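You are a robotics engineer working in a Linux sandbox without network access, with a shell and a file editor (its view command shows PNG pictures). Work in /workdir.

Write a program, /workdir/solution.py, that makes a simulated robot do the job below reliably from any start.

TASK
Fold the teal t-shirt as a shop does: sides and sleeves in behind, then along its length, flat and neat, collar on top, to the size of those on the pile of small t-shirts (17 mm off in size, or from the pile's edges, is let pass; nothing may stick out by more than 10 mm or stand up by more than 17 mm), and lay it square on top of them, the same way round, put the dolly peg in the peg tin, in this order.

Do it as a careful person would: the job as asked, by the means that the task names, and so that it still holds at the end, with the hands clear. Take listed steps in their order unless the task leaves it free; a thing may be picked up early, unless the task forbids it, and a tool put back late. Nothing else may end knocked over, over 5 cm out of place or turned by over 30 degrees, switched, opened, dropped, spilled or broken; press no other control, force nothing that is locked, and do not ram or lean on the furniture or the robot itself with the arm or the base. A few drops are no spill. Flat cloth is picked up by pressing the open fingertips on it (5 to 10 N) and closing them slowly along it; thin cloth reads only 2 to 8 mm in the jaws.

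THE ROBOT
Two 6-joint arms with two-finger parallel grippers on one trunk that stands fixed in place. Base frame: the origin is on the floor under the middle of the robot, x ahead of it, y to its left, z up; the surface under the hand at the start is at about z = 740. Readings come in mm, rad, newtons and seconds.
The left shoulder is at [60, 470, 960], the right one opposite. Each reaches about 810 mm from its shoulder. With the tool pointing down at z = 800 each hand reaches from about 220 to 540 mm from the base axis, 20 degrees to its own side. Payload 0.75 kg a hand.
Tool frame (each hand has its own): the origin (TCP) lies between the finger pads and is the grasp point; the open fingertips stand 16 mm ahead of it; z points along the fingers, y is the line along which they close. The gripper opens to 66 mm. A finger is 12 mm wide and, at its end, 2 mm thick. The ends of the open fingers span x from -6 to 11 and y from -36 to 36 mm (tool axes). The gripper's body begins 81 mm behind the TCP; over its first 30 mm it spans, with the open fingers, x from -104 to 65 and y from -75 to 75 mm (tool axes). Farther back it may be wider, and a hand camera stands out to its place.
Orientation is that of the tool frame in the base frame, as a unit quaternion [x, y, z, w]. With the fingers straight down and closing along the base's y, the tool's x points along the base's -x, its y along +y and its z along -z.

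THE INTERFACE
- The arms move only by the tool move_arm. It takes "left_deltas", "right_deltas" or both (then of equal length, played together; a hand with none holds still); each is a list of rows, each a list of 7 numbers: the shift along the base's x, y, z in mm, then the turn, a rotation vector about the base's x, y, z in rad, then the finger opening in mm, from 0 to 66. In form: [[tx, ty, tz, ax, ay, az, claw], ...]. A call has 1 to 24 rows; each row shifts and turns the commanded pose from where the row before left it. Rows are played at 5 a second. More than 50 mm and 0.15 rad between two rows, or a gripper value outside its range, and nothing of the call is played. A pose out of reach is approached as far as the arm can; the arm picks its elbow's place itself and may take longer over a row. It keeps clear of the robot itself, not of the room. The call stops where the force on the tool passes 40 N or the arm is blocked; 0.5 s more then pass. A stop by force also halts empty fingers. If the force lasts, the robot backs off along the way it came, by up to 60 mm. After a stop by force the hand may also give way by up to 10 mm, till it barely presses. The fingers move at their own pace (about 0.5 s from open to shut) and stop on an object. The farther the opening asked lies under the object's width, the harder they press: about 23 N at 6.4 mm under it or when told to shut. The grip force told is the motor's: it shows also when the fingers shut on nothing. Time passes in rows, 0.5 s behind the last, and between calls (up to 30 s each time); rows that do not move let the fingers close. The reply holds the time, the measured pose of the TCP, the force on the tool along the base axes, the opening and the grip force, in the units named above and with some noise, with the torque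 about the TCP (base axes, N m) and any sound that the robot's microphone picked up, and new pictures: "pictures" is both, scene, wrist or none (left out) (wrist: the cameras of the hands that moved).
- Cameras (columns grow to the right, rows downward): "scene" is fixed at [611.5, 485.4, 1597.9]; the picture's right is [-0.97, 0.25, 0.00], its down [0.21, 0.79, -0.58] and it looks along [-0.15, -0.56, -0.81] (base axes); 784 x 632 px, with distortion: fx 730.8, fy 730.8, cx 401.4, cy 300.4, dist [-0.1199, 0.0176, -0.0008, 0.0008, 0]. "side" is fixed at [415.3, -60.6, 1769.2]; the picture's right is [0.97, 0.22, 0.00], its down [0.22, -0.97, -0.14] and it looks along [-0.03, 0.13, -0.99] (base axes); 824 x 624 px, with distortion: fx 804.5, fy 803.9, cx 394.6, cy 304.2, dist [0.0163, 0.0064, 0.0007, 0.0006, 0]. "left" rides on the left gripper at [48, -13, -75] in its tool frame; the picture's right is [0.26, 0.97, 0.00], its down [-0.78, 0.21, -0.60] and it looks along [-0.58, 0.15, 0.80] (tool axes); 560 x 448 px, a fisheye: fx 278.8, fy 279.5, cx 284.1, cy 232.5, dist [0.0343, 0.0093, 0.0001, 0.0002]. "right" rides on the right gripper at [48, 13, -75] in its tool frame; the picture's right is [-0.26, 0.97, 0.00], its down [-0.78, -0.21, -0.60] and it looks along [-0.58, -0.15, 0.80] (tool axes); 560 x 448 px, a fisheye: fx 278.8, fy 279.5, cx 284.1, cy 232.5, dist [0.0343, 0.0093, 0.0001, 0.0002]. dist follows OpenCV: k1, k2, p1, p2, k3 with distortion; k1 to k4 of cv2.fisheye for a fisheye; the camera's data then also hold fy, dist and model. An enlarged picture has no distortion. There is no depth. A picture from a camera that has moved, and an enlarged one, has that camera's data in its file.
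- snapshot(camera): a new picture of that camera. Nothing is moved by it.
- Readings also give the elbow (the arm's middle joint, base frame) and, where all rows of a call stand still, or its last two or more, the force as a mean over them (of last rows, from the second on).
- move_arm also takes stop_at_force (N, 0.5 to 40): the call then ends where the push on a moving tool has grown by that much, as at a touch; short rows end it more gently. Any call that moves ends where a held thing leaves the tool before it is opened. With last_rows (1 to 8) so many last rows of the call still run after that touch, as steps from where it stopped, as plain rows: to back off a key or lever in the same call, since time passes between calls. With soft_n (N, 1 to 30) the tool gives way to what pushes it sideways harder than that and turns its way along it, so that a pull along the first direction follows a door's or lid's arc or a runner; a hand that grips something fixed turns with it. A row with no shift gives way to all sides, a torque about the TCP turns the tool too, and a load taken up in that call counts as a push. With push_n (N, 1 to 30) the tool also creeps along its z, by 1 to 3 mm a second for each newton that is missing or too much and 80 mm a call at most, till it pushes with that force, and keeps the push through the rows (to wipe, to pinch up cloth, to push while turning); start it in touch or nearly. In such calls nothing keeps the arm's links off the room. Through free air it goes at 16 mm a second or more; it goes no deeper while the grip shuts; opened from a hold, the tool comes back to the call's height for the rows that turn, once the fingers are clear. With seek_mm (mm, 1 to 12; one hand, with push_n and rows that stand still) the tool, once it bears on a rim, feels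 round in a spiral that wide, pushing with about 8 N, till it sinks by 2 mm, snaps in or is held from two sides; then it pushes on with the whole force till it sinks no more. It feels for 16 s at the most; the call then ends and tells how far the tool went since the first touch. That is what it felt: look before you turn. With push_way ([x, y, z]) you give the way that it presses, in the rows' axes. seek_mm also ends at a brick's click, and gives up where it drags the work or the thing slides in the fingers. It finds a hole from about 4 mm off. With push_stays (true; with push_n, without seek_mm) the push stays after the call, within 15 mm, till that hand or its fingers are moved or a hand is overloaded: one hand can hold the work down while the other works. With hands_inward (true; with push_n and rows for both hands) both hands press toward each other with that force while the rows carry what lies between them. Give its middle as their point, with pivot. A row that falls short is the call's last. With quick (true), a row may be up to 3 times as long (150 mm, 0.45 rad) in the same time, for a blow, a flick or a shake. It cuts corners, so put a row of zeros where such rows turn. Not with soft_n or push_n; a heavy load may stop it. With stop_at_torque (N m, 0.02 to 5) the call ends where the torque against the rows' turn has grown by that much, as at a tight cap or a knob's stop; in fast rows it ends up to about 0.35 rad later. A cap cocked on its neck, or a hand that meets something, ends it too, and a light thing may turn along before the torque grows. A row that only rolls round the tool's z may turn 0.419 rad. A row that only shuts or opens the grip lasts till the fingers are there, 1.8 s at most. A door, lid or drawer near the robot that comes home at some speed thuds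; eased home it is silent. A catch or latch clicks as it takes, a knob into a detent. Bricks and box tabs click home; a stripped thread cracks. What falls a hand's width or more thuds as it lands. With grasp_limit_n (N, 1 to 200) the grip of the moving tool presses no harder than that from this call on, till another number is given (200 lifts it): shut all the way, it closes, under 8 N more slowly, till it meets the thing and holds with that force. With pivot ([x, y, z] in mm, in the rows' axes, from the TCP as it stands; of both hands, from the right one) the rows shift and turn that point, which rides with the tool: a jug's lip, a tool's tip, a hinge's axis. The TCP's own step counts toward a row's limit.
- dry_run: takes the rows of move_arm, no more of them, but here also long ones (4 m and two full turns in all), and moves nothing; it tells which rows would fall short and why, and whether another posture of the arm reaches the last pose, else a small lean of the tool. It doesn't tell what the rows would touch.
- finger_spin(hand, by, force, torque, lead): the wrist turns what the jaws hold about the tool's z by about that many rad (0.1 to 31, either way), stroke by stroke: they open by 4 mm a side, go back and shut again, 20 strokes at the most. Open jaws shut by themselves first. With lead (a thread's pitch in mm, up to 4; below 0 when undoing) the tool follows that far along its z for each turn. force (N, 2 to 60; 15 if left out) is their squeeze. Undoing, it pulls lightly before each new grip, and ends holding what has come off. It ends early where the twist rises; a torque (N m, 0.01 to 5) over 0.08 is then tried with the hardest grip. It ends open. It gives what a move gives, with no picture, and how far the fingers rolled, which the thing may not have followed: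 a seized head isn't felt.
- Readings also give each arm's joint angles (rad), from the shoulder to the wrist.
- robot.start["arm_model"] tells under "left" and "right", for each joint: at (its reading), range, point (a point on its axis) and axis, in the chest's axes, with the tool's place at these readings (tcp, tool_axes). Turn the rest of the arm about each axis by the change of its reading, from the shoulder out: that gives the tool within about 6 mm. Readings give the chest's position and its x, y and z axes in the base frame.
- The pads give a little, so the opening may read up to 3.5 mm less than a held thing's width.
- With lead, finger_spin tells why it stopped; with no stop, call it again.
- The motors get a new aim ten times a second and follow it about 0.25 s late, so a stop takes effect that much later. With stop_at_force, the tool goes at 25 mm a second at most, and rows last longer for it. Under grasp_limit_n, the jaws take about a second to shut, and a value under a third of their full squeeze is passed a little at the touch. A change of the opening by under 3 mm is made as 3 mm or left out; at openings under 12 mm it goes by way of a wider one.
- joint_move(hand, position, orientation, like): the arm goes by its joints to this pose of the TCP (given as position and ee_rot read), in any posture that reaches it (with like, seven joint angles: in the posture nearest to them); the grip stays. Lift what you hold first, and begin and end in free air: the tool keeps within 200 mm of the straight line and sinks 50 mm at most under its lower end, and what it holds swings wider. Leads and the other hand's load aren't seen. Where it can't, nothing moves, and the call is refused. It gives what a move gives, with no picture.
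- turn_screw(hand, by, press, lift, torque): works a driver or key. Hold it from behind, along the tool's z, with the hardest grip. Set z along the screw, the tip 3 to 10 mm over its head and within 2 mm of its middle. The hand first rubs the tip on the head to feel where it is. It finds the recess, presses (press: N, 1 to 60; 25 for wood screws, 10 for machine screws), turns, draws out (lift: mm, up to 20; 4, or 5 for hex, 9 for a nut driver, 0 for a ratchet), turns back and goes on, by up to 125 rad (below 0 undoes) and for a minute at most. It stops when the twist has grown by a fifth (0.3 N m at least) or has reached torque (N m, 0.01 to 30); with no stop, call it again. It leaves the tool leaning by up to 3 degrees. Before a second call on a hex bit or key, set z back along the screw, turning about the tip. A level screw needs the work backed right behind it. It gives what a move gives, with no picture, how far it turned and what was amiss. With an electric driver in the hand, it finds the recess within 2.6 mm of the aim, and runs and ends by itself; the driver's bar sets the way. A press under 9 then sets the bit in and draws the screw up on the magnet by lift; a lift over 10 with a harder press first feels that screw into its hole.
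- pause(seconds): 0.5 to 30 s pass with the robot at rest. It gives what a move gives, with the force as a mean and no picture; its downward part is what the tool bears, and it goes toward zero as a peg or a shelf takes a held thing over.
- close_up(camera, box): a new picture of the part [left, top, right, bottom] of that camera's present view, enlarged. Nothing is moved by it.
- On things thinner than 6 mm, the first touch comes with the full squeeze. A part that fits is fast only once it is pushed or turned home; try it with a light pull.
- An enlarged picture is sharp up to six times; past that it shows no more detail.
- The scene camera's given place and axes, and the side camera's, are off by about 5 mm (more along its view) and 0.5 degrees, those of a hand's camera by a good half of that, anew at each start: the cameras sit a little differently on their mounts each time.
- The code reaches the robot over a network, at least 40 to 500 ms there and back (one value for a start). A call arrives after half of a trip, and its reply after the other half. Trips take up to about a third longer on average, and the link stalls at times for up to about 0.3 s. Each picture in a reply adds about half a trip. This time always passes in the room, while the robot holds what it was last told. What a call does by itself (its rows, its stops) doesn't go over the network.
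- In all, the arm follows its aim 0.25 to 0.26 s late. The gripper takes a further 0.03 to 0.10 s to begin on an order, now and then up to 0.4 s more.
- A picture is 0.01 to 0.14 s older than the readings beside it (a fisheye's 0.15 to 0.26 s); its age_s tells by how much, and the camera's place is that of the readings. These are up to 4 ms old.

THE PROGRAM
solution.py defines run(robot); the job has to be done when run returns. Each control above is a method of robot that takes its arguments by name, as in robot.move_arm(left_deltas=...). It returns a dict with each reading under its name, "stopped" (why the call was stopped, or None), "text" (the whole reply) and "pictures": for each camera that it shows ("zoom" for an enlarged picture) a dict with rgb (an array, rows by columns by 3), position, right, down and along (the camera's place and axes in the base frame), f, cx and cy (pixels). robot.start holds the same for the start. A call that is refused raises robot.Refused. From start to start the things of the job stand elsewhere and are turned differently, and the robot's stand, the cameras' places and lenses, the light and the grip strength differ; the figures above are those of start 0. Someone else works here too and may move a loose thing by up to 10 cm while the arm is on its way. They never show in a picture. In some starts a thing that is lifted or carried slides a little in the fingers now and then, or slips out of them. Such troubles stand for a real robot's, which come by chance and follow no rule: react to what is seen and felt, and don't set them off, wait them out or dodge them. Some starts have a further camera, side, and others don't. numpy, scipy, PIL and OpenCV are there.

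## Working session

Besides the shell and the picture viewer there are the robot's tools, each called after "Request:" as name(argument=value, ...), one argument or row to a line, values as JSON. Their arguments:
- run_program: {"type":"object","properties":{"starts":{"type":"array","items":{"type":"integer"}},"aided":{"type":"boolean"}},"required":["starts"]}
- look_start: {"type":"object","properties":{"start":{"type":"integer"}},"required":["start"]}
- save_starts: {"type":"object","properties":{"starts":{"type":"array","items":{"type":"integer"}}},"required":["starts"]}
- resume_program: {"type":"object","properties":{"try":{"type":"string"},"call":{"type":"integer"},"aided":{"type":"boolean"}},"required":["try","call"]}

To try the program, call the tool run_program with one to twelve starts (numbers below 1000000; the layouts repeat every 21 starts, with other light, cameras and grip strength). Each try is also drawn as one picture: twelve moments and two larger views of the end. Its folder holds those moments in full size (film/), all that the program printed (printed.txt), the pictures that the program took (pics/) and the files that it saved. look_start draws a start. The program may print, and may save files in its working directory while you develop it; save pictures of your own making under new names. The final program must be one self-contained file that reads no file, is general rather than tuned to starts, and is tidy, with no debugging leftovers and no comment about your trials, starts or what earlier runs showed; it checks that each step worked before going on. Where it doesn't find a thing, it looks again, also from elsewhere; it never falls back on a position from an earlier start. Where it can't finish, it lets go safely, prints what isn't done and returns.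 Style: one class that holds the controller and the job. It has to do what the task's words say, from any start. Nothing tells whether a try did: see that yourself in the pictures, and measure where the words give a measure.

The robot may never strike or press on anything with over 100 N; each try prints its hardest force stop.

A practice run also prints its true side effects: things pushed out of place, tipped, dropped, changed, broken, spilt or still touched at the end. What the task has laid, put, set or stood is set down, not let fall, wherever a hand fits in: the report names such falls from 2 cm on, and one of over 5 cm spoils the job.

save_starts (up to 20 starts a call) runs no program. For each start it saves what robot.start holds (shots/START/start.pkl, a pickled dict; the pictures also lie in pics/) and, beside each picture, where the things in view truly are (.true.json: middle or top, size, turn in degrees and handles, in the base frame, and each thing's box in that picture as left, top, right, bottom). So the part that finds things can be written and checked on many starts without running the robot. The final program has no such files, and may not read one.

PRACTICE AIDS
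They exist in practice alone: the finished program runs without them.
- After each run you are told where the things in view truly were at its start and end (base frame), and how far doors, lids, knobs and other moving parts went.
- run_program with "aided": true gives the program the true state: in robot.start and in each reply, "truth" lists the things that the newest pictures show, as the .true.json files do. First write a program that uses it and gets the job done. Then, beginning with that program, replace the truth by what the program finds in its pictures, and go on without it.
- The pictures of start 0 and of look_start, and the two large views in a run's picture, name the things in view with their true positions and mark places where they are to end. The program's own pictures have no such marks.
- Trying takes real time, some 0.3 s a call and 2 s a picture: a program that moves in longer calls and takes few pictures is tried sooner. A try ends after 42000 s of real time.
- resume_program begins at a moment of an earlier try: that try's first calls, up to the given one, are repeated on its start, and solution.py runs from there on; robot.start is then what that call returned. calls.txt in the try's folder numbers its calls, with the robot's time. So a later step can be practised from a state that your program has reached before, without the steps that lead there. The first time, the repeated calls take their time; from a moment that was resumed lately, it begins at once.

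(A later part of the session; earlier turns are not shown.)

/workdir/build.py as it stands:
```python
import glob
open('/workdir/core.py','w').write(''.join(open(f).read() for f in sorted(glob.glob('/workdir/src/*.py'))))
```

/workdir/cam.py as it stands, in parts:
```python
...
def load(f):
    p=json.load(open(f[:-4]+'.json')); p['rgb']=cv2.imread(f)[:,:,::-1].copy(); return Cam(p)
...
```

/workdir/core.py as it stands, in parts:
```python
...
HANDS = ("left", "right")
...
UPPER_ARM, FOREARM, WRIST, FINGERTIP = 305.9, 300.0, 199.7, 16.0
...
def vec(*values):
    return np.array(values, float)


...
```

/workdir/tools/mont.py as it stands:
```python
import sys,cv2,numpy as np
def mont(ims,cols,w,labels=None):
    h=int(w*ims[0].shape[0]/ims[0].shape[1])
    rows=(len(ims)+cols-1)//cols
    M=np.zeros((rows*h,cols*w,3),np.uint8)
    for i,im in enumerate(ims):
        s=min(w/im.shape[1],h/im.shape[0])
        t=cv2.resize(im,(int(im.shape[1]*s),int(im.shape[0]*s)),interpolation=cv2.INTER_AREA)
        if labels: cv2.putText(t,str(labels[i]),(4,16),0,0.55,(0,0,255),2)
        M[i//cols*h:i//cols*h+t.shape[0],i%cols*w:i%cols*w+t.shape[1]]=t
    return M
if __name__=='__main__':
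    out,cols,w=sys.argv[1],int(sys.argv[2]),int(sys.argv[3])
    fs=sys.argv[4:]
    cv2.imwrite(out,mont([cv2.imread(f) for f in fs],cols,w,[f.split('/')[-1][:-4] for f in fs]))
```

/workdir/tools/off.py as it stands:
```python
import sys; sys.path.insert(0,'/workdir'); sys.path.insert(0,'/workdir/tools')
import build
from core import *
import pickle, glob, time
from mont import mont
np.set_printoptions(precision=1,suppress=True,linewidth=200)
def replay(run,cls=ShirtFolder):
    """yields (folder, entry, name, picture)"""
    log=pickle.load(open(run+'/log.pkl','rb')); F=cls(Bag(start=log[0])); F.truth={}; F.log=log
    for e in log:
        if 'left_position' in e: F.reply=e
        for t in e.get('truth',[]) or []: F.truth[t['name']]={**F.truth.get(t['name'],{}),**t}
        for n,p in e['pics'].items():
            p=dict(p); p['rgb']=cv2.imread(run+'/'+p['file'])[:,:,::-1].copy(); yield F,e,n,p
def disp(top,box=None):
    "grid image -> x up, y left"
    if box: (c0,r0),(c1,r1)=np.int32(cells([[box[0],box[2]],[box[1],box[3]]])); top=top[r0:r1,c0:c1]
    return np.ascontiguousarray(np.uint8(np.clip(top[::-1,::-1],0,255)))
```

```bash
cd /workdir; rm -f view/a.png; R=runs/013_start7; python tools/mont.py view/a.png 3 640 $R/p090_scene.jpg $R/p097_scene.jpg $R/p098_side.jpg $R/p205_scene.jpg $R/p210_scene.jpg $R/p232_scene.jpg $R/p251_scene.jpg $R/p255_scene.jpg $R/p257_scene.jpg
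```

```text
(no output)
```

View /workdir/view/a.png

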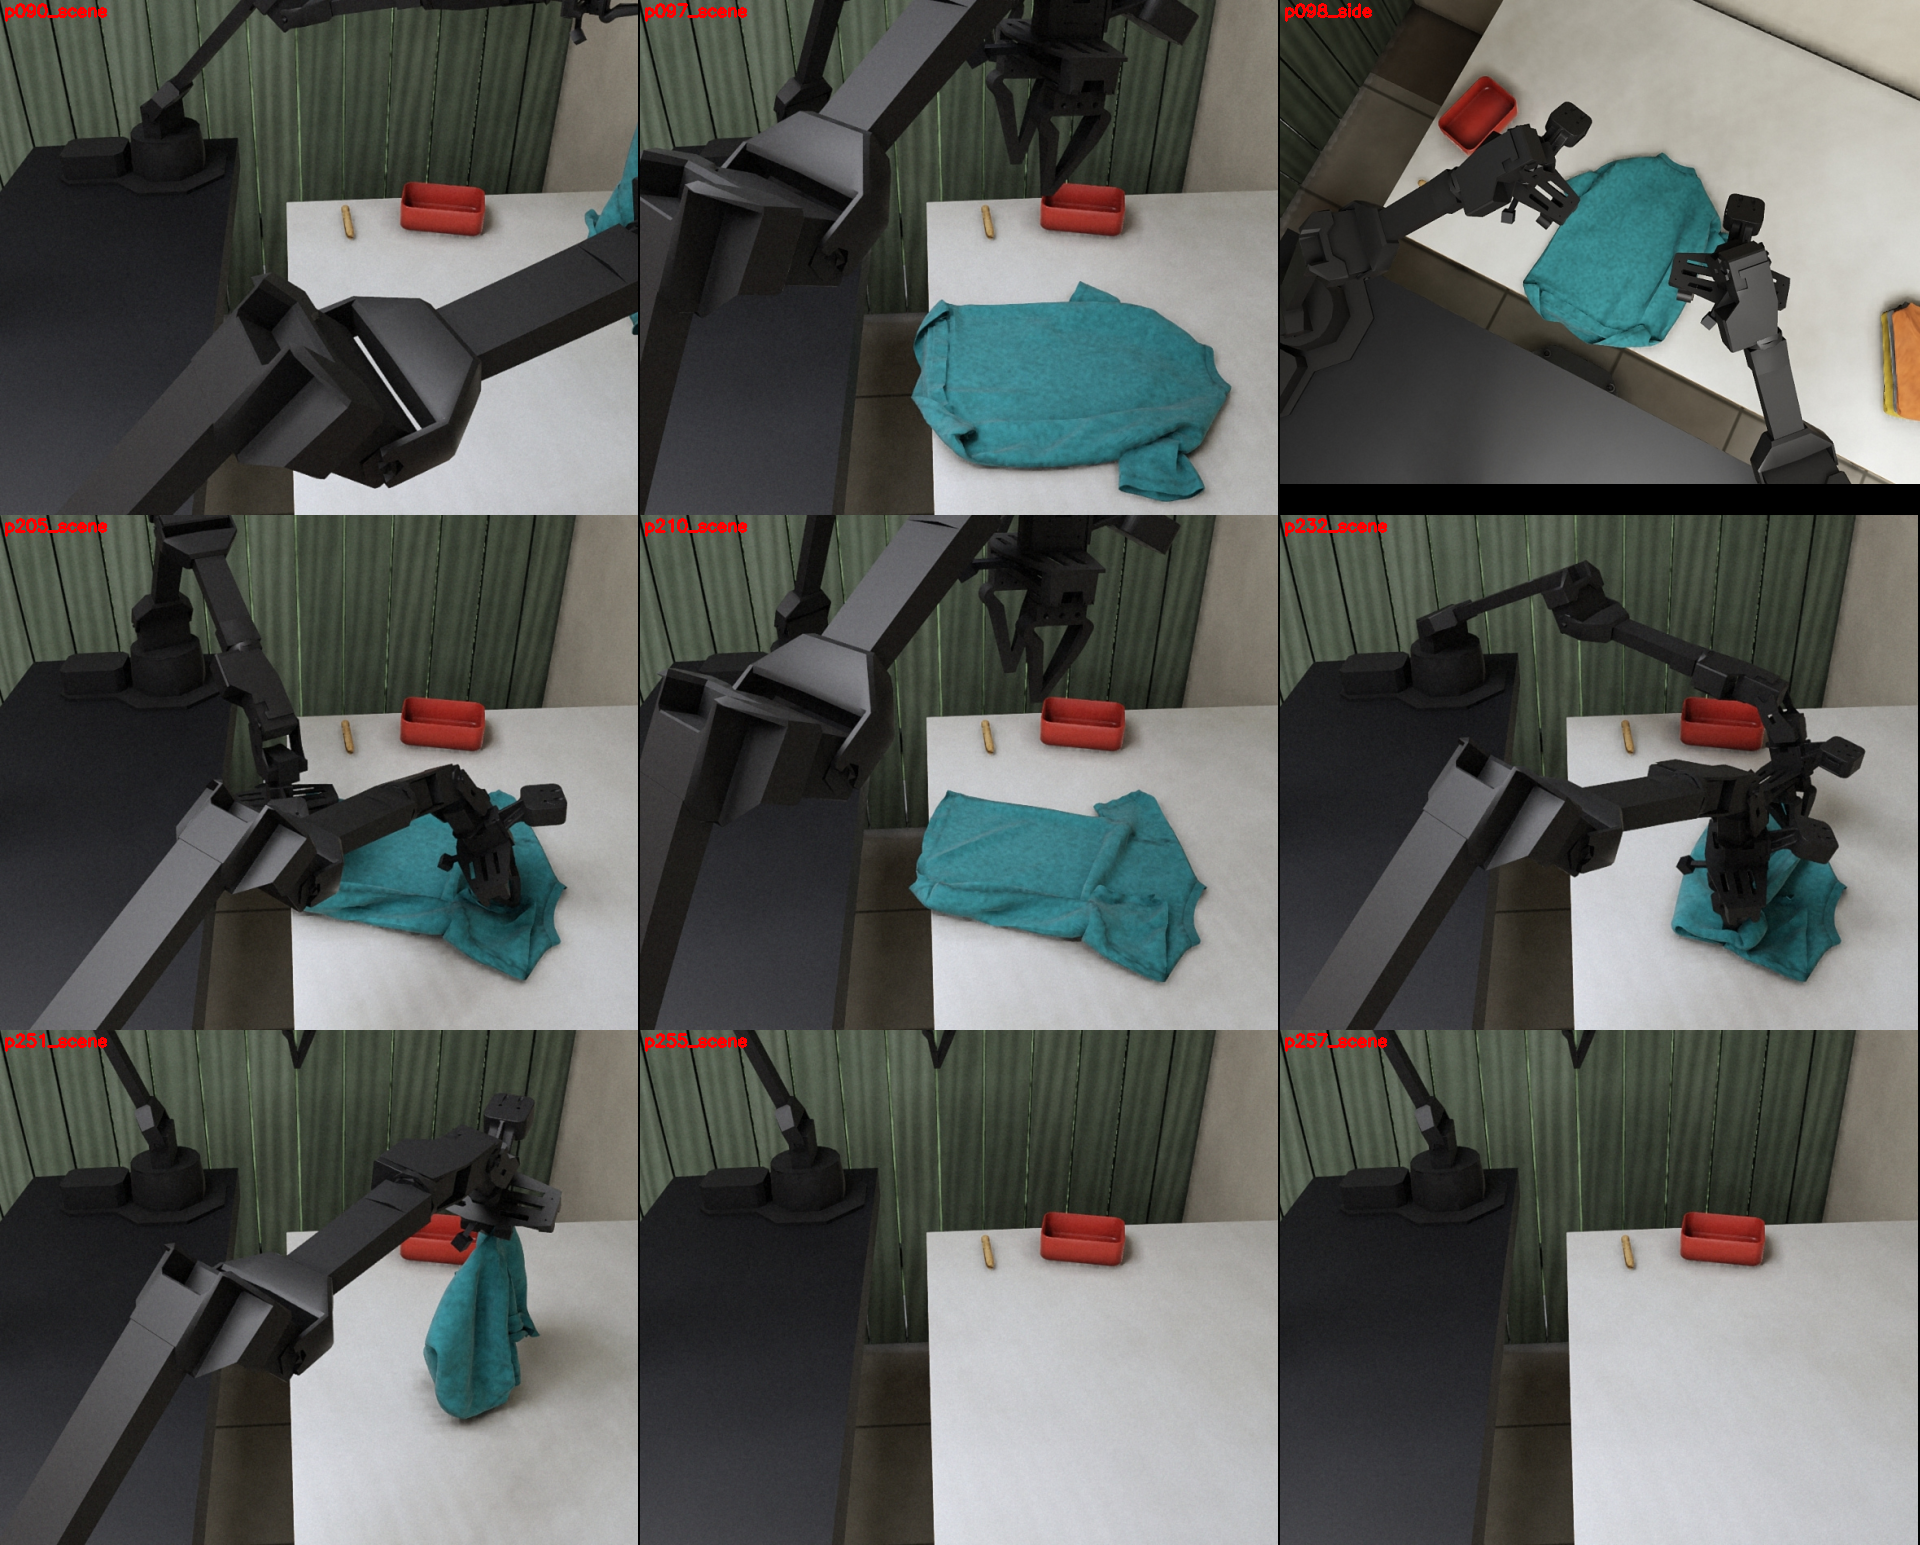

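```bash
cd /workdir; python - <<'E'
import json,glob
for s in (0,7):
    f=sorted(glob.glob(f'shots/{s}/**/*.true.json',recursive=True))[0]
    d=json.load(open(f)); 
    for t in (d if isinstance(d,list) else d.get('things',d)): print(s,json.dumps(t)[:700])
E
ls runs/013_start7 | grep -v jpg; ls runs/013_start7/film; cat runs/013_start7/printed.txt | head
```

```text
0 {"name": "teal t-shirt", "centre": [537.0, -149.0, 766.0], "corners": [[465.0, -220.0, 763.0], [632.0, -245.0, 747.0], [577.0, -41.0, 748.0], [428.0, -108.0, 745.0]], "top_z": 813.0, "own_corners": [[555.0, -156.0, 741.0], [524.0, -97.0, 741.0], [503.0, -60.0, 745.0], [600.0, -225.0, 741.0]], "lies_open": 0.24, "neck": [542.0, -34.0, 741.0], "box": [40, 145, 187, 275]}
0 {"name": "dolly peg", "centre": [365.0, -16.0, 747.0], "size": [15.0, 107.0, 15.0], "yaw": -144.0, "tilt": 0, "foot_top_z": [740.0, 755.0], "box": [147, 89, 232, 142]}
0 {"name": "peg tin", "top": [659.0, 114.0, 744.0], "size": [94.0, 144.0], "yaw": -96.0}
0 {"name": "peg tin", "centre": [659.0, 114.0, 765.0], "size": [100.0, 150.0, 50.0], "yaw": -96.0, "tilt": 0, "foot_top_z": [740.0, 790.0], "box": [210, 280, 296, 366]}
7 {"name": "teal t-shirt", "centre": [522.0, -88.0, 766.0], "corners": [[478.0, -179.0, 771.0], [638.0, -155.0, 747.0], [530.0, 26.0, 748.0], [405.0, -78.0, 745.0]], "top_z": 813.0, "own_corners": [[540.0, -90.0, 741.0], [495.0, -42.0, 741.0], [465.0, -12.0, 745.0], [602.0, -145.0, 741.0]], "lies_open": 0.24, "neck": [496.0, 24.0, 741.0], "box": [25, 85, 173, 191]}
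7 {"name": "dolly peg", "centre": [338.0, 143.0, 747.0], "size": [15.0, 107.0, 15.0], "yaw": 146.0, "tilt": 0, "foot_top_z": [740.0, 755.0], "box": [218, 37, 291, 110]}
7 {"name": "peg tin", "top": [586.0, 206.0, 744.0], "size": [94.0, 144.0], "yaw": -104.0}
7 {"name": "peg tin", "centre": [586.0, 206.0, 765.0], "size": [100.0, 150.0, 50.0], "yaw": -104.0, "tilt": 0, "foot_top_z": [740.0, 790.0], "box": [215, 201, 314, 306]}
calls.txt
film
film.png
log.pkl
m053.pkl
m076.pkl
m098.pkl
m122.pkl
m155.pkl
m179.pkl
m195.pkl
m221.pkl
m245.pkl
m262.pkl
out.txt
pics
printed.txt
solution.py
00_0s.png
01_39s.png
02_68s.png
03_98s.png
04_140s.png
05_194s.png
06_227s.png
07_295s.png
08_383s.png
09_463s.png
10_480s.png
11_533s.png
done
```

```bash
cd /workdir; python - <<'E'
import json,glob,pickle
for s in (0,):
  for f in sorted(glob.glob(f'shots/{s}/**/*.true.json',recursive=True)):
    d=json.load(open(f)); 
    for t in (d if isinstance(d,list) else d.get('things',d)):
        if 'teal' not in t['name'] and 'peg' not in t['name']: print(f[-20:],json.dumps(t)[:700])
L=pickle.load(open('runs/013_start7/log.pkl','rb')); last=None
for e in L:
    for t in e.get('truth',[]) or []:
        if 'pile' in t['name']:
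            s={k:v for k,v in t.items() if k!='box'}
            if 'centre' in s and s!=last: print(e['n'],s); last=s
E
rm -f view/a.png; python - <<'E'
import cv2,numpy as np
R='/workdir/runs/013_start7/'
ims=[cv2.imread(R+f) for f in('p026_right.jpg','p028_right.jpg','p260_right.jpg','p262_right.jpg')]
f=cv2.imread(R+'film/10_480s.png'); g=cv2.imread(R+'film/11_533s.png'); print(f.shape)
top=np.hstack([cv2.resize(i,(480,384)) for i in ims]); bot=np.hstack([cv2.resize(i,(960,int(960*f.shape[0]/f.shape[1]))) for i in(f,g)])
cv2.imwrite('/workdir/view/a.png',np.vstack([top,bot]))
E
```

```text
(400, 640, 3)
```

View /workdir/view/a.png

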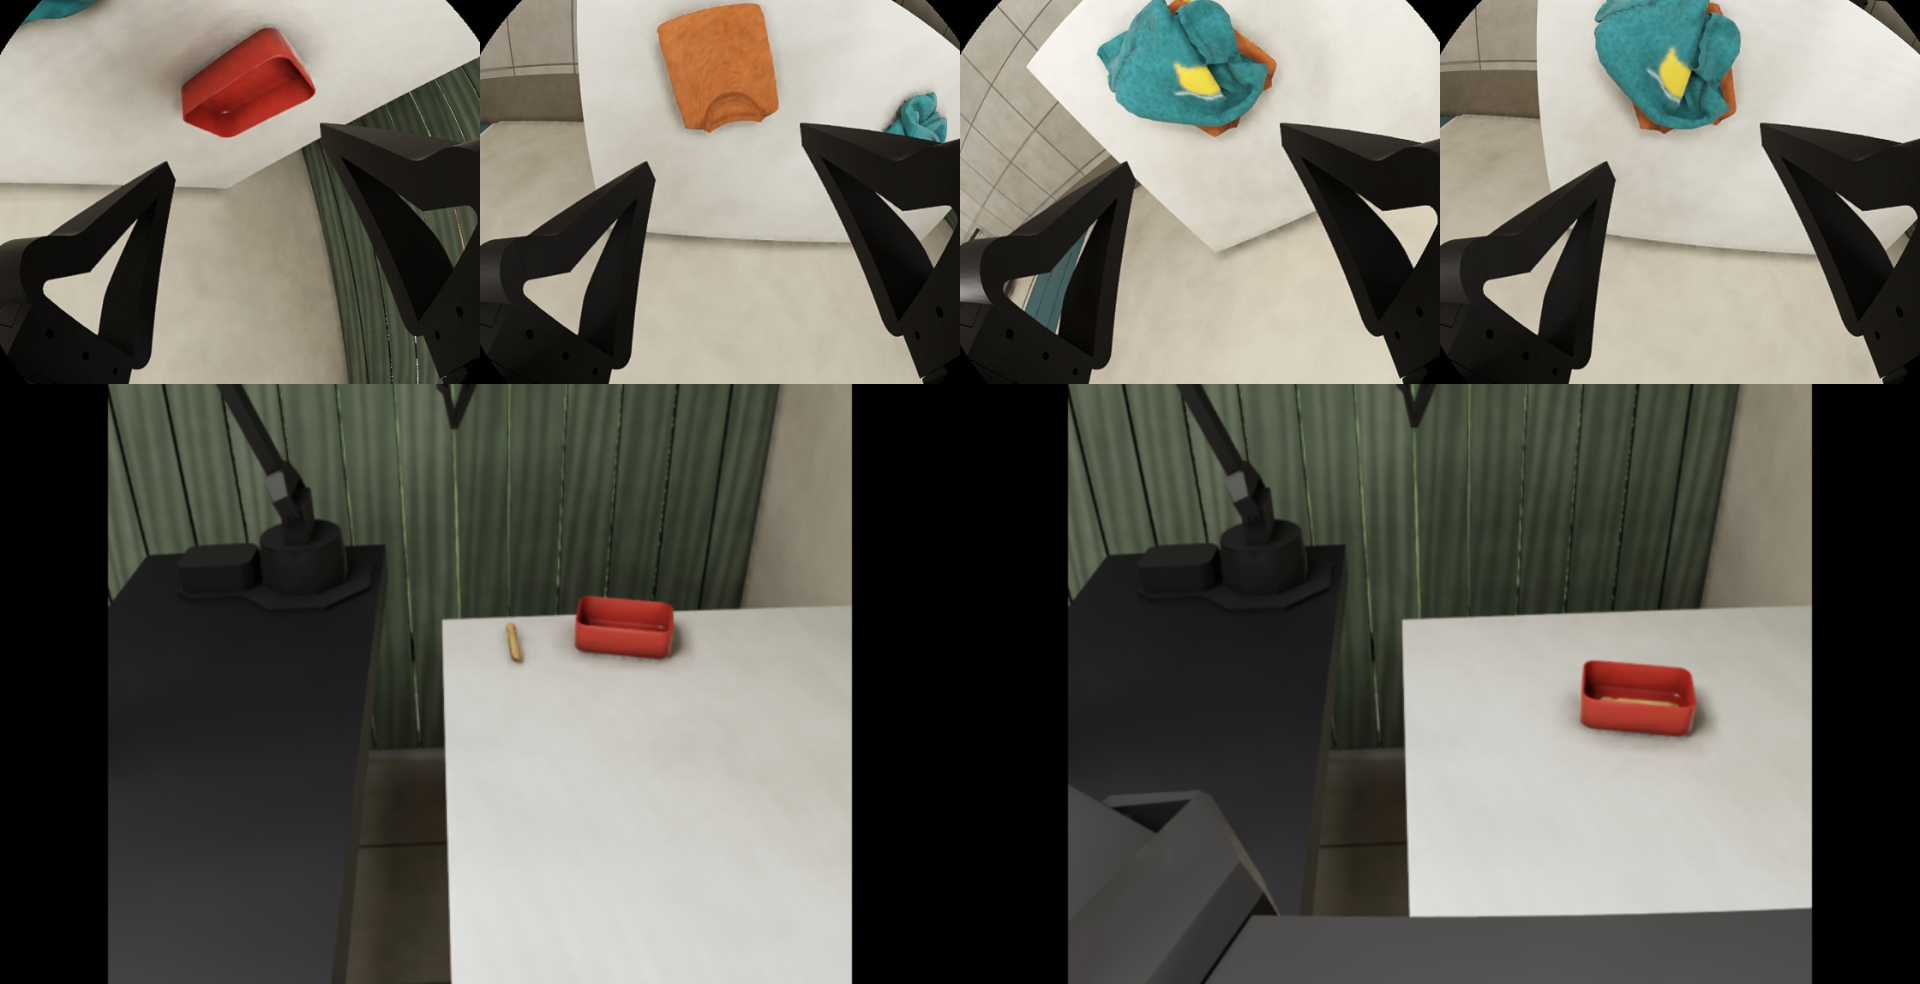

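```bash
cd /workdir; cat shots/*/pics/*.true.json shots/*/*.true.json 2>/dev/null | grep -o '"name": "[^"]*"' | sort | uniq -c; python - <<'E'
import pickle,collections
L=pickle.load(open('runs/013_start7/log.pkl','rb')); d={}
for e in L:
    for t in e.get('truth',[]) or []: d.setdefault((t['name'],tuple(t)),t)
for k,t in d.items(): print(str(t)[:260])
E
grep -n "PILE_TOP\|FOLDED\|THINGS" src/b_*.py | head; sed -n 1,60p src/b_vision.py
```

```text
    104 "name": "dolly peg"
     20 "name": "folded grey t-shirt"
     24 "name": "folded orange t-shirt"
     16 "name": "folded yellow t-shirt"
    208 "name": "peg tin"
    104 "name": "teal t-shirt"
{'name': 'teal t-shirt', 'centre': [522.0, -88.0, 766.0], 'corners': [[478.0, -179.0, 771.0], [638.0, -155.0, 747.0], [530.0, 26.0, 748.0], [405.0, -78.0, 745.0]], 'top_z': 813.0, 'own_corners': [[540.0, -90.0, 741.0], [495.0, -42.0, 741.0], [465.0, -12.0, 745
{'name': 'dolly peg', 'centre': [338.0, 143.0, 747.0], 'size': [15.0, 107.0, 15.0], 'yaw': 146.0, 'tilt': 0, 'foot_top_z': [740.0, 755.0]}
{'name': 'peg tin', 'top': [586.0, 206.0, 744.0], 'size': [94.0, 144.0], 'yaw': -104.0}
{'name': 'peg tin', 'centre': [586.0, 206.0, 765.0], 'size': [100.0, 150.0, 50.0], 'yaw': -104.0, 'tilt': 0, 'foot_top_z': [740.0, 790.0]}
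{'name': 'folded orange t-shirt', 'centre': [509.0, -618.0, 792.0], 'size': [189.0, 229.0, 21.0], 'yaw': -68.0, 'tilt': 0, 'foot_top_z': [782.0, 802.0]}
{'name': 'folded grey t-shirt', 'centre': [520.0, -620.0, 771.0], 'size': [189.0, 229.0, 21.0], 'yaw': -67.0, 'tilt': 0, 'foot_top_z': [758.0, 783.0]}
{'name': 'folded yellow t-shirt', 'centre': [512.0, -615.0, 750.0], 'size': [189.0, 229.0, 21.0], 'yaw': -69.0, 'tilt': 0, 'foot_top_z': [738.0, 762.0]}
src/b_vision.py:97:PILE_LENGTH, PILE_WIDTH, PILE_TOP = 229.0, 189.0, TABLE + 62
src/b_vision.py:98:FOLDED = mirrored([(100, 0), (103, 35), (111, 58), (86, 91), (-10, 92), (-101, 90), (-110, 80), (-112, 0)])
src/b_vision.py:99:THINGS = {
src/b_vision.py:102:    "pile": Bag(skin=np.array([[*p, z] for p in FOLDED for z in (PILE_TOP - 9, PILE_TOP - 3)]), z=PILE_TOP - 6)}
src/b_vision.py:114:    thing, found = THINGS[name], []
src/b_vision.py:134:    model = extent(project(sighting.view, place(THINGS[name].skin, at)))
def project(view, points):
    """Pixels of points in a view; far outside the picture where the camera cannot see them."""
    p = (points - view.position) @ view.axes
    r = np.hypot(p[..., 0], p[..., 1]) + 1e-9
    k = view.dist
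    if view.fisheye:
        t = np.arctan2(r, p[..., 2])
        flat = p[..., :2] * (t * (1 + t * t * (k[0] + t * t * (k[1] + t * t * (k[2] + t * t * k[3])))) / r)[..., None]
        hidden = t > 2.0
    else:
        flat = p[..., :2] / np.maximum(p[..., 2:], 1e-3)
        x, y = flat[..., 0], flat[..., 1]
        s = np.minimum(x * x + y * y, 2.0)
        flat = flat * (1 + s * (k[0] + s * (k[1] + s * k[4])))[..., None] + np.stack(
            [2 * k[2] * x * y + k[3] * (s + 2 * x * x), k[2] * (s + 2 * y * y) + 2 * k[3] * x * y], -1)
        hidden = s > 1.5
    return np.where(hidden[..., None], -1e4, flat * view.focal + view.centre)


def ground(view, pixels, z):
    """Where the rays through some pixels meet the height z."""
    m = (np.asarray(pixels, float).reshape(-1, 1, 2) - view.centre) / view.focal
    undo = cv2.fisheye.undistortPoints if view.fisheye else cv2.undistortPoints
    rays = np.c_[undo(m, np.eye(3), view.dist)[:, 0], np.ones(len(m))] @ view.axes.T
    return (view.position + rays * ((z - view.position[2]) / np.minimum(rays[:, 2], -1e-3))[:, None])[:, :2]


def from_above(view, image, z, grid=GRID):
    """An image of a view, drawn on the grid at the height z."""
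    uv = project(view, np.dstack([grid, np.full(grid.shape[:2], z)])).astype(np.float32)
    return cv2.remap(image.astype(np.float32), uv[..., 0], uv[..., 1], cv2.INTER_LINEAR)


def cells(points):
    """Grid (column, row) of table points."""
    return ((np.asarray(points)[..., :2] - GRID[0, 0]) / CELL)[..., ::-1]


def sample(image, points):
    at = np.moveaxis(cells(points)[..., ::-1], -1, 0)
    return ndimage.map_coordinates(np.asarray(image, np.float32), at, order=1, mode="nearest")


def draw(polygon):
    mask = np.zeros(GRID.shape[:2], np.uint8)
    return cv2.fillPoly(mask, [np.int32(cells(polygon) * 16)], 1, shift=4) > 0


def depth_in(mask):
    """Distance to the mask's border, positive inside."""
    inside, outside = (cv2.distanceTransform(np.uint8(m), cv2.DIST_L2, 5) for m in (mask, ~mask))
    return CELL * np.where(mask, inside - 0.5, 0.5 - outside)


def largest(mask):
    count, labels, stats, _ = cv2.connectedComponentsWithStats(np.uint8(mask), connectivity=4)
    return labels == 1 + stats[1:, cv2.CC_STAT_AREA].argmax() if count > 1 else mask


def outline(mask):
```

View /workdir/runs/013_start7/film.png

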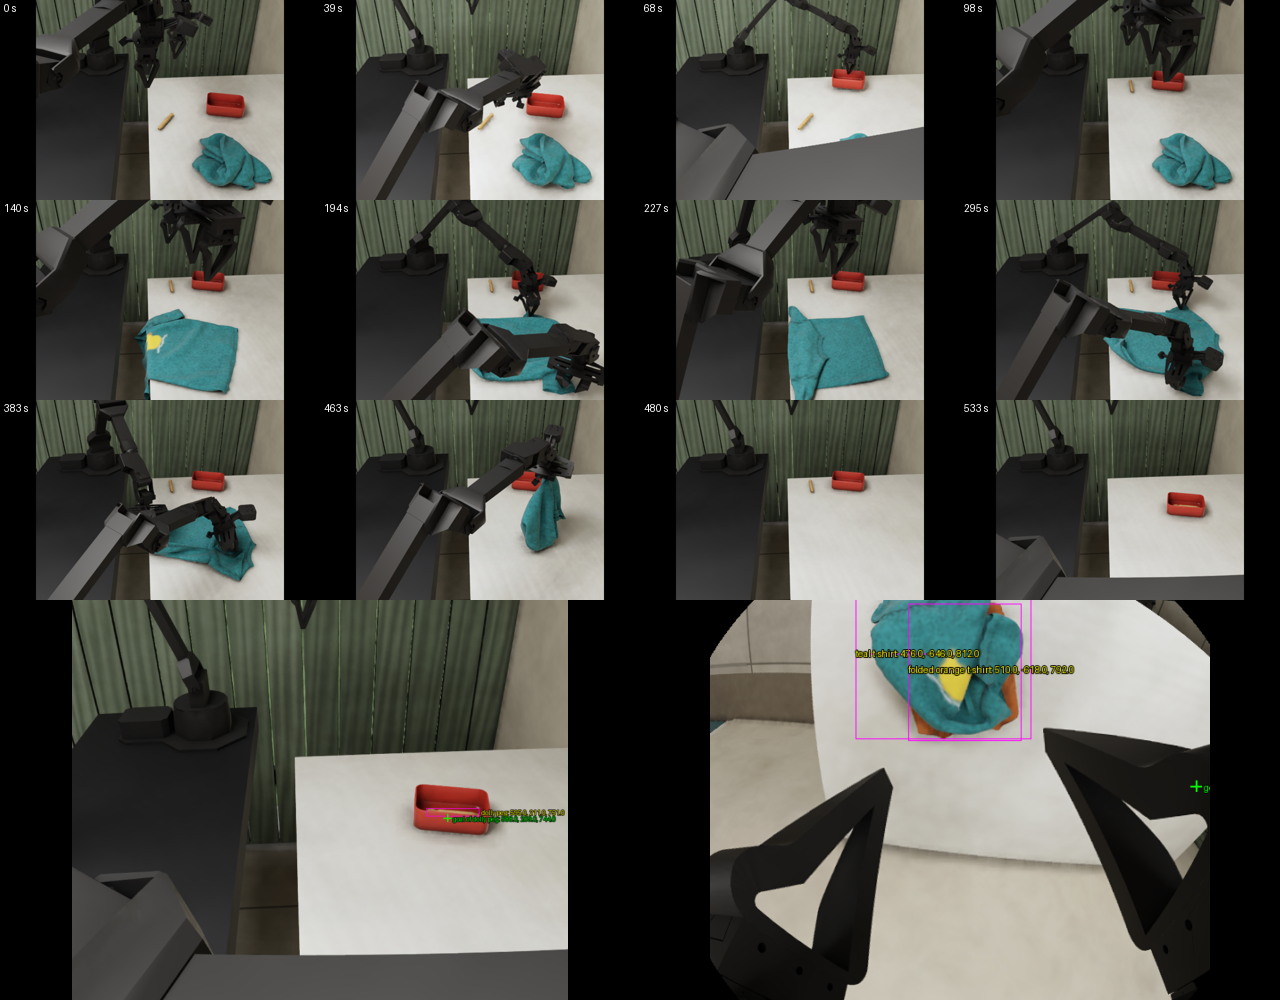

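```bash
cd /workdir; cat > tools/t10.py <<'E'
from off import *
hit=[];ok=[]
for r in sorted(glob.glob('runs/01[0-3]_start*'))+sorted(glob.glob('runs/00[5-9]_start*')):
    try: L=pickle.load(open(r+'/log.pkl','rb'))
    except Exception: continue
    for e in L:
        if 'left_position' not in e or 'text' not in e: continue
        for h in HANDS:
            tcp=vec(*e[h+'_position']); ax=Rotation.from_quat(e[h+'_ee_rot']).as_matrix()
            if tcp[0]>340 or tcp[2]>950: continue
            m=[l for l in e['text'].split('\n') if l.startswith(h+' hand out') and "robot's body" in l]
            (hit if m else ok).append((r[5:],e['n'],h,tcp,ax))
def lows(h,tcp,ax):
    pts=np.array([[x,y,z] for x in(-104,65) for y in(-75,75) for z in(-81,-111)])
    w=tcp+pts@ax.T; wrist=tcp-WRIST*ax[:,2]
    return w[w[:,0].argmin()],wrist,tcp+ax@vec(48,0,-75)
print('hits')
for r,n,h,tcp,ax in hit: print(r,n,h[0],tcp,ax[:,2]*10,ax[:,0]*10,*lows(h,tcp,ax))
ok.sort(key=lambda o:lows(*o[2:])[0][0])
print('ok')
for r,n,h,tcp,ax in ok[:14]: print(r,n,h[0],tcp,ax[:,2]*10,ax[:,0]*10,*lows(h,tcp,ax))
E
python tools/t10.py | cut -c1-190 | awk 'NR<=26 || /^ok/{print; if(/^ok/)f=1; next} f'; python - <<'E'
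import json,glob
for s in range(21):
    d={}
    for f in glob.glob(f'/workdir/shots/{s}/**/*.true.json',recursive=True):
        j=json.load(open(f))
        for t in (j if isinstance(j,list) else j.get('things',j)):
            if 'centre' in t: d[t['name']]=(t['centre'][:2],t.get('yaw'))
    print(s,d.get('teal t-shirt',[0])[0],'tin',d.get('peg tin'),'peg',d.get('dolly peg',[0])[0],'pile',d.get('folded orange t-shirt'))
E
```

```text
hits
013_start0 125 r [225.4 -83.3 776.8] [ 1.1 -0.9 -9.9] [-9.7  2.2 -1.3] [ 132.6 -131.3  882.9] [203.1 -65.1 974.4] [170.7 -65.6 844.8]
013_start0 126 r [228.1 -83.4 776. ] [ 1.2 -0.9 -9.9] [-9.7  2.2 -1.3] [ 135.  -132.2  881.4] [204.8 -66.3 973.6] [173.  -66.2 843.8]
013_start1 127 r [ 283.3 -178.   775.9] [ 7.2  0.4 -6.9] [-6.9 -0.  -7.3] [ 155.6 -108.2  807.2] [ 138.6 -186.9  913.2] [ 195.9 -181.5  792.6]
013_start1 153 r [ 282.7 -228.5  799.1] [ 7.3  0.3 -6.9] [-6.9  0.5 -7.3] [ 156.9 -304.3  823.7] [ 137.4 -235.4  935.9] [ 195.2 -228.9  815.6]
013_start11 73 l [253.7 151.2 772.5] [ 0.1 -5.4 -8.4] [ 0.6  8.4 -5.4] [171.5 127.8 919. ] [252.4 259.4 940.3] [256.3 232.1 809.6]
013_start11 141 l [274.3 137.  787.4] [ 5.4 -3.  -7.9] [-6.4  4.6 -6.1] [131.8 137.6 830.6] [166.7 196.7 944.6] [203.1 181.6 817. ]
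013_start11 142 l [271.6 137.5 784.1] [ 5.3 -3.1 -7.9] [-6.3  4.9 -6.1] [129.4 141.7 828.2] [166.6 198.7 942.5] [201.9 183.8 814.5]
013_start11 143 l [273.5 144.2 781. ] [ 5.3 -3.  -8. ] [-6.3  4.9 -6. ] [131.3 148.  825.1] [168.5 204.1 940. ] [203.8 190.3 811.8]
013_start11 165 l [264.6 163.5 789.3] [ 4.  -3.1 -8.6] [-6.2  5.9 -5.1] [129.1 181.1 848.4] [184. 226. 961.] [204.4 215.4 829.3]
013_start11 166 l [263.8 163.1 788.9] [ 4.1 -3.1 -8.6] [-6.2  6.  -5.1] [128.1 181.1 847.6] [182.9 225.6 960.4] [203.6 215.2 828.8]
013_start11 167 l [265.4 173.7 784.7] [ 4.1 -3.  -8.6] [-6.2  6.1 -5. ] [129.6 191.  843.2] [184.  232.8 957.2] [205.3 225.1 825.5]
013_start12 99 l [267.4  97.9 779.5] [ 4.1 -2.1 -8.9] [-7.8  4.3 -4.6] [135.6  83.2 847.2] [185.8 139.  957.1] [199.5 134.2 824.2]
013_start12 118 l [274.8 163.1 775.6] [ 4.8  3.5 -8. ] [-6.4 -4.8 -6. ] [134.7 152.6 824.9] [178.1  92.5 935.4] [207.8 113.4 806.8]
013_start12 119 l [274.2 166.7 772.2] [ 4.8  3.7 -8. ] [-6.4 -4.8 -6. ] [134.4 154.6 822. ] [178.7  92.9 931.3] [207.7 116.1 802.9]
013_start12 144 r [ 271.  -152.9  784.2] [ 4.5  2.8 -8.5] [-7.5 -4.  -5.3] [ 135.8 -144.3  846. ] [ 180.9 -208.4  953.6] [ 201.3 -193.   822.4]
013_start2 43 l [275.3  17.8 781.4] [ 5.6  4.3 -7.1] [-5.8 -4.1 -7. ] [131.3   4.2 816.6] [164.3 -67.7 923.7] [205.6 -33.9 801.2]
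013_start2 44 l [275.6  15.7 781.7] [ 5.6  4.2 -7.1] [-5.8 -4.1 -7. ] [131.5   2.5 816.7] [164.1 -68.6 924.4] [205.8 -35.8 801.7]
013_start2 51 l [273.7  21.2 783.7] [ 5.5  4.3 -7.2] [-5.9 -4.1 -7. ] [129.9   7.5 819.9] [163.7 -64.6 926.6] [204.1 -30.6 803.9]
013_start2 52 l [273.8  20.7 783.5] [ 5.5  4.3 -7.2] [-5.9 -4.1 -7. ] [129.9   7.  819.2] [163.3 -64.4 926.4] [204.2 -31.1 803.7]
013_start2 59 l [274.2  16.9 782.7] [ 5.6  4.3 -7.1] [-5.9 -4.1 -7. ] [130.2   3.5 818.2] [163.3 -68.4 925.2] [204.4 -34.7 802.6]
013_start2 60 l [274.6  15.6 782. ] [ 5.6  4.3 -7.1] [-5.8 -4.1 -7. ] [130.6   1.8 817.3] [163.7 -70.2 924.2] [204.9 -36.2 801.7]
013_start2 67 l [273.8  19.1 783.7] [ 5.5  4.3 -7.1] [-5.9 -4.1 -7. ] [129.9   5.4 819.3] [163.2 -66.9 926. ] [204.1 -32.7 803.5]
013_start2 68 l [273.5  18.4 783.2] [ 5.5  4.3 -7.1] [-5.8 -4.1 -7. ] [129.5   4.5 818.6] [162.8 -66.9 925.9] [203.9 -33.5 803.2]
013_start2 75 l [272.8  18.3 784.5] [ 5.5  4.3 -7.1] [-5.9 -4.1 -7. ] [129.    4.  820.5] [162.9 -68.4 926.9] [203.4 -33.8 804.4]
013_start2 76 l [273.8  16.2 784. ] [ 5.5  4.2 -7.2] [-5.9 -4.1 -7. ] [129.9   3.  819.7] [163.1 -68.4 927.1] [204.1 -35.3 804.2]
ok
013_start1 17 l [ 162.  -145.9  885.3] [ 7.1 -2.1 -6.7] [-6.4  2.  -7.4] [  19.8 -180.9  912. ] [  20.9 -103.3 1020.1] [  78.1 -120.3  900.5]
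012_start1 17 l [ 164.5 -147.6  889.5] [ 7.1 -2.2 -6.7] [-6.5  1.9 -7.4] [  22.3 -182.3  916.8] [  23.7 -103.5 1024. ] [  80.6 -121.8  904.6]
013_start11 118 l [236.5 176.6 826.9] [ 2.  -1.9 -9.6] [-4.9  8.3 -2.7] [118.6 212.6 910.4] [ 196.   214.9 1018.6] [197.8 230.8 886. ]
008_start54 44 l [224.5  25.7 807.2] [  0.1  -0.1 -10. ] [ 3.   9.5 -0.1] [120.8 -49.  918.7] [ 223.5   28.4 1006.9] [238.7  72.4 881.6]
013_start11 97 l [240.4 175.8 839.1] [ 1.8 -2.1 -9.6] [-5.6  7.8 -2.8] [123.3 205.8 926.1] [ 204.4  218.5 1030.8] [199.9 229.2 897.7]
013_start4 48 l [228.9  80.9 867.4] [  0.6  -0.6 -10. ] [-8.4  5.3 -0.9] [126.8  58.8 973.5] [ 216.1   92.5 1066.3] [183.7 110.9 938. ]
013_start2 77 l [271.   21.9 809.2] [ 5.4  4.3 -7.2] [-6.  -4.  -6.9] [127.7   8.9 847.5] [162.6 -63.3 953.7] [201.5 -29.5 830.4]
013_start2 74 l [272.2  21.9 794.8] [ 5.5  4.5 -7.1] [-5.9 -3.9 -7.1] [128.5   7.4 830.8] [162.3 -67.  935.8] [202.6 -30.3 813.9]
013_start2 90 l [272.6  23.1 798. ] [ 5.6  4.4 -7.1] [-5.9 -4.  -7.1] [128.6   9.  833.1] [161.7 -64.8 938.8] [202.8 -28.9 816.9]
013_start2 85 l [272.   23.4 809.4] [ 5.4  4.3 -7.2] [-6.  -4.1 -6.9] [128.8   9.4 847.8] [164.3 -62.5 954. ] [202.8 -28.5 830.7]
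013_start2 82 l [272.9  23.1 796.3] [ 5.5  4.4 -7.1] [-5.8 -4.  -7.1] [129.1   7.7 831.7] [163.  -65.3 937.7] [203.7 -29.5 815.6]
013_start2 66 l [273.1  22.7 795.9] [ 5.5  4.4 -7.1] [-5.9 -3.9 -7. ] [129.3   9.  832.2] [163.  -65.  937.5] [203.3 -29.1 815.3]
013_start2 93 l [273.   21.3 809.1] [ 5.4  4.3 -7.2] [-6.  -4.  -6.9] [129.6   8.5 847. ] [164.2 -63.7 953.4] [203.4 -30.  830.2]
013_start4 58 l [232.2  78.3 866.3] [  0.7  -0.6 -10. ] [-8.4  5.4 -0.9] [129.7  56.4 972. ] [ 218.8   89.3 1065.2] [186.9 108.3 936.9]
0 [537.0, -149.0] tin ([659.0, 114.0], -96.0) peg [365.0, -16.0] pile None
1 [397.0, -360.0] tin ([542.0, -46.0], -109.0) peg [321.0, -199.0] pile ([374.0, -682.0], -95.0)
2 [391.0, -325.0] tin ([471.0, -41.0], -91.0) peg [284.0, 20.0] pile ([381.0, -717.0], -117.0)
3 [487.0, -306.0] tin ([475.0, 106.0], 43.0) peg [481.0, -50.0] pile None
4 [440.0, -165.0] tin ([403.0, 161.0], -61.0) peg [240.0, 81.0] pile None
5 [335.0, -171.0] tin ([470.0, 115.0], -88.0) peg [325.0, 33.0] pile None
6 [494.0, -134.0] tin ([654.0, 105.0], -112.0) peg [295.0, 24.0] pile None
7 [522.0, -88.0] tin ([586.0, 206.0], -104.0) peg [338.0, 143.0] pile None
8 [554.0, -115.0] tin ([552.0, 132.0], -80.0) peg [349.0, 39.0] pile None
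9 [474.0, -227.0] tin ([558.0, 56.0], -56.0) peg [406.0, 149.0] pile None
10 [408.0, -205.0] tin ([545.0, 59.0], -64.0) peg [353.0, 100.0] pile None
11 [509.0, -184.0] tin ([488.0, 86.0], -108.0) peg [326.0, 35.0] pile None
12 [408.0, -40.0] tin ([575.0, 234.0], -88.0) peg [336.0, 236.0] pile None
13 [513.0, 48.0] tin ([290.0, 256.0], -64.0) peg [243.0, 97.0] pile None
14 [496.0, -243.0] tin ([467.0, 6.0], -85.0) peg [291.0, -88.0] pile ([434.0, -634.0], -84.0)
15 [408.0, -176.0] tin ([558.0, 151.0], -59.0) peg [274.0, 101.0] pile None
16 [486.0, -258.0] tin ([547.0, 18.0], -79.0) peg [326.0, -75.0] pile None
17 [543.0, -212.0] tin ([549.0, 50.0], -90.0) peg [365.0, 105.0] pile None
18 [455.0, -186.0] tin ([430.0, 151.0], -86.0) peg [294.0, 42.0] pile None
19 [435.0, -159.0] tin ([503.0, 176.0], -86.0) peg [321.0, 69.0] pile None
20 [416.0, -269.0] tin ([588.0, -133.0], -74.0) peg [409.0, 22.0] pile ([346.0, -707.0], -81.0)
```

```bash
cd /workdir; cat tools/t6.py; sed -n 75,225p src/d_things.py; ls view
```

```text
from off import *
class Sim(ShirtFolder):
    def locate(s,name,hand=None): return s.things[name]
    def carry(s,name,g,rise=0):
        s.homes.setdefault(name,s.things[name]); print('  ',name,g.hand,g.take.round(1),g.put.round(1),g.goal); s.things[name]=g.goal; s.n+=1
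        s.trace.append((name,g.goal)); return True
    def peg_in_tin(s): return norm(s.things['peg'][:2]-s.things['tin'][:2])<5
ims=[]
import os
for run in sorted(glob.glob('runs/006_*')):
    cache=run+'/cache.pkl'
    if not os.path.exists(cache):
        V=[]
        for F,e,n,p in replay(run,Sim):
            if e['n']>0 and (n in HANDS or e['n']<4): V.append(F.view(n,p))
        F.calibrate(V); F.cloth=cloth_map(V); F.room=table_room(V,F.keep_out()<0); F.cloth.views=None; F.log=None; F.robot=None
        pickle.dump(F,open(cache,'wb'))
    F=pickle.load(open(cache,'rb')); F.n=0; F.trace=[]; print(run,F.things); t=time.time()
    im=np.full(GRID.shape[:2]+(3,),255,np.uint8); im[F.room<0]=120; im[draw(place(WORK_AREA,F.bench))]//=2; im[F.keep_out()<0]=(0,160,0)
    try:
        for n in('tin','peg'): F.clear_away(n)
        for k,(n,at) in enumerate(F.trace): im[draw(cv2.convexHull(np.float32(place(THINGS[n].skin,at)[:,:2]))[:,0])]=(0,0,255)
        F.cloth=None; F.put_tin_back(); F.put_peg_in_tin()
    except Exception as e: print('FAIL',repr(e))
    print('   time',round(time.time()-t,1))
    ims.append(disp(im)); cv2.putText(ims[-1],run[9:],(5,40),0,1.2,(255,0,0),2)
cv2.imwrite('view/a.png',mont(ims,4,400))
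            return False
        best = max(found, key=lambda s: (s.whole, s.seen[1].mean()))
        at = best.at
        if best.whole:
            at = least_squares(lambda at: sighting_error(best, name, at), at, x_scale=(10, 10, 0.1)).x
        before = self.things.get(name, at)[2]
        self.things[name] = vec(*at[:2], before + wrap(at[2] - before, np.pi))
        return best.whole

    def locate(self, name, hand=None):
        """Look at a thing from close by; where it is not where it was, search the table for it."""
        distance, searches = CLOSE_LOOKS[name][-1][0], [OVER, WIDE, ACROSS, BENCH]
        for attempt in range(12):
            before = self.things.get(name)
            if before is not None:
                point = vec(*before[:2], THINGS[name].z)
                eye = hand if hand and attempt < 6 else self.nearer_hand(point)
                view = self.look_at(eye, point, distance + 30 * (attempt // 3), (0, 0.6, -0.6)[attempt % 3])
                if self.sight(name, [view]) and norm(self.things[name][:2] - before[:2]) < 35:
                    return self.things[name]
            if self.things.get(name) is before:
                self.sight(name, self.look_from({h: self.own(h, searches[attempt % 4]) for h in HANDS}))
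        raise Unfinished(f"the {name} cannot be found")

    # ---- The tin and the peg

    def keep_out(self, without=None):
        """Distance of each cell from the other things on the table."""
        taken = self.cloth.mask.copy() if self.cloth else np.zeros(GRID.shape[:2], bool)
        for name, at in self.things.items():
            if name != without:
                taken |= draw(cv2.convexHull(np.float32(place(THINGS[name].skin, at)[:, :2]))[:, 0])
        return -depth_in(taken)

    def free_places(self, name, room, toward, pull):
        """Places (x, y, turn) where the thing stands on the table, best first: with most room, and near a point."""
        spots = GRID[::10, ::10].reshape(-1, 2)
        spots = spots[np.min([norm(spots - SHOULDER[hand][:2]) for hand in HANDS], axis=0) < 800]
        room, skin = np.minimum(room, self.keep_out(name) - 35), THINGS[name].skin[:16, :2]
        places, scores = [], []
        for angle in np.arange(12) * np.pi / 12:
            points = spots[:, None] + place(skin, vec(0, 0, angle))
            stands = sample(self.room, points).min(1) > 10
            places.append(np.c_[spots, np.full(len(spots), angle)][stands])
            scores.append((np.minimum(sample(room, points).min(1), 60) - pull * norm(spots - toward))[stands])
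        best = np.vstack(places)[np.argsort(-np.concatenate(scores))[:1500]]
        return [at + vec(0, 0, half) for at in best for half in (0, np.pi)]

    def carrying(self, name, start, goals, hands=HANDS):
        """How one hand can take the thing at start and set it down level at the first goal that allows it."""
        grasps = []
        for hand in hands:
            for x, y, z, along, penalty in GRASPS[name]:
                for heading, skew, tilt in product(along + vec(0, np.pi), (0, -0.25, 0.25), np.arange(0, 0.85, 0.1)):
                    grasp = Bag(hand=hand, tip=vec(x, y, TABLE + z), heading=heading, tilt=tilt)
                    grasp.take = holding(grasp, start, skew)
                    if grasp.take is not None:
                        grasp.cost = penalty + tilt + 3 * abs(skew) + 0.3 * abs(grasp.take[3] - outward(hand, grasp.take))
                        grasps.append(grasp)
        grasps.sort(key=lambda grasp: grasp.cost)
        for goal in goals:
            for grasp in grasps:
                grasp.put, grasp.goal = holding(grasp, goal), goal
                if grasp.put is not None:
                    return grasp
        return None

    def carry(self, name, grasp, rise=0.0):
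        """Take the thing and set it down rise above the table. Returns whether it was held all the way."""
        hand, (low, high) = grasp.hand, GRIPPED[name]
        take, put = (pose + raised(self.arms[hand].floor - TABLE - 2) for pose in (grasp.take, grasp.put))
        self.travel({hand: take + raised(45)}, 36)
        if not (self.move({hand: [take, (None, 0)]}, step=15) and low < self.gap(hand) < high):
            self.let_go(hand, take[2])
            return False
        self.homes.setdefault(name, self.things[name])
        held = unplace(place(THINGS[name].skin, self.things[name])[:, :2], take[[0, 1, 3]])
        swept = np.vstack([place(held, pose[[0, 1, 3]]) for pose in np.linspace(take, put, 25)[1:]])
        lift = raised(14 if sample(self.keep_out(name), swept).min() > 5 else 70 if rise else 110)
        if not (self.move({hand: [take + lift, put + lift]}, step=35) and self.gap(hand) > low):
            self.things[name] = vec(*self.tip(hand)[:2], self.things[name][2] + self.arms[hand].pose[3] - take[3])
            self.let_go(hand, take[2] + rise)
            return False
        self.things[name] = grasp.goal
        self.let_go(hand, put[2] + rise)
        return True

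    def let_go(self, hand, z):
        """Lower what the hand may still hold to the height z, open, and rise."""
        pose = self.arms[hand].pose.copy()
        if self.gap(hand) > 0.7:
            pose[2] = z
            self.move({hand: [pose]}, step=12)
        self.move({hand: [(None, min(self.gap(hand) + 13, 40)), pose + raised(65)]}, step=25)

    def bring(self, name, goals, rise=0.0):
        """One try at bringing the thing to one of the goals; if no hand can, to where both hands reach it."""
        at = self.locate(name)
        grasp = self.carrying(name, at, goals)
        if grasp is None:
            grasp, rise = self.carrying(name, at, self.free_places(name, self.room, vec(370, 0), 0.25)), 0.0
        if grasp is None:
            raise Unfinished(f"the {name} is out of reach")
        if grasp.hand != self.nearer_hand(at):
            grasp = self.carrying(name, self.locate(name, grasp.hand), [grasp.goal], [grasp.hand])
        return grasp is not None and self.carry(name, grasp, rise)

    def clear_away(self, name):
        """Set the thing aside if it lies where the shirt is to be folded."""
        away = -depth_in(draw(place(WORK_AREA, self.bench)) | self.way_to_pile())
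        goals = self.free_places(name, np.minimum(away, 2 * self.room), vec(560, 400), 0.06)
        goals = goals[:next((i for i, at in enumerate(goals) if self.carrying(name, at, [at])), 0) + 300]
        enough = min(0, sample(away, place(THINGS[name].skin, goals[-1])).min()) - 12
        for _ in range(7):
            if sample(away, place(THINGS[name].skin, self.things[name])).min() > enough:
                return
            self.bring(name, goals)
            self.locate(name)
        raise Unfinished(f"the {name} could not be set aside")

    def way_to_pile(self):
        """The cells over which the shirt travels: from its heap to the bench, and on to the pile."""
        ends = np.vstack([self.cloth.outline, place(FOLDED, self.things["pile"]), place(FOLDED + vec(300, 0), self.bench)])
        return draw(cv2.convexHull(np.float32(ends))[:, 0])

    def put_tin_back(self):
        home = self.homes.get("tin")
        for _ in range(7):
            at = self.locate("tin")
            if home is None or (norm(at[:2] - home[:2]) < 22 and abs(wrap(at[2] - home[2])) < 0.3):
                return
            self.bring("tin", [home + vec(0, 0, skew) for skew in (0, -0.2, 0.2)])
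        raise Unfinished("the tin could not be put back")

    def peg_in_tin(self):
        """Whether the peg is seen on the tin's floor."""
        hand = self.nearer_hand(self.things["tin"])
        floor = draw(place(rounded_box(144, 94, 15, (0,)), self.locate("tin", hand)))
        view = self.view(hand)
        return (from_above(view, view.masks.peg & view.free, TABLE + 10)[floor] > 0.5).sum() * CELL ** 2 > 450

    def put_peg_in_tin(self):
        for _ in range(7):
            if self.peg_in_tin():
                return
            tin = self.things["tin"]
            self.bring("peg", [tin + vec(0, 0, skew + half) for skew in (0, -0.3, 0.3, -0.6, 0.6) for half in (0, np.pi)], 5)
        raise Unfinished("the peg is not in the tin")

a.png
b.png
c.png
cal_obs.pkl
m1.png
m2.png
states.pkl
```

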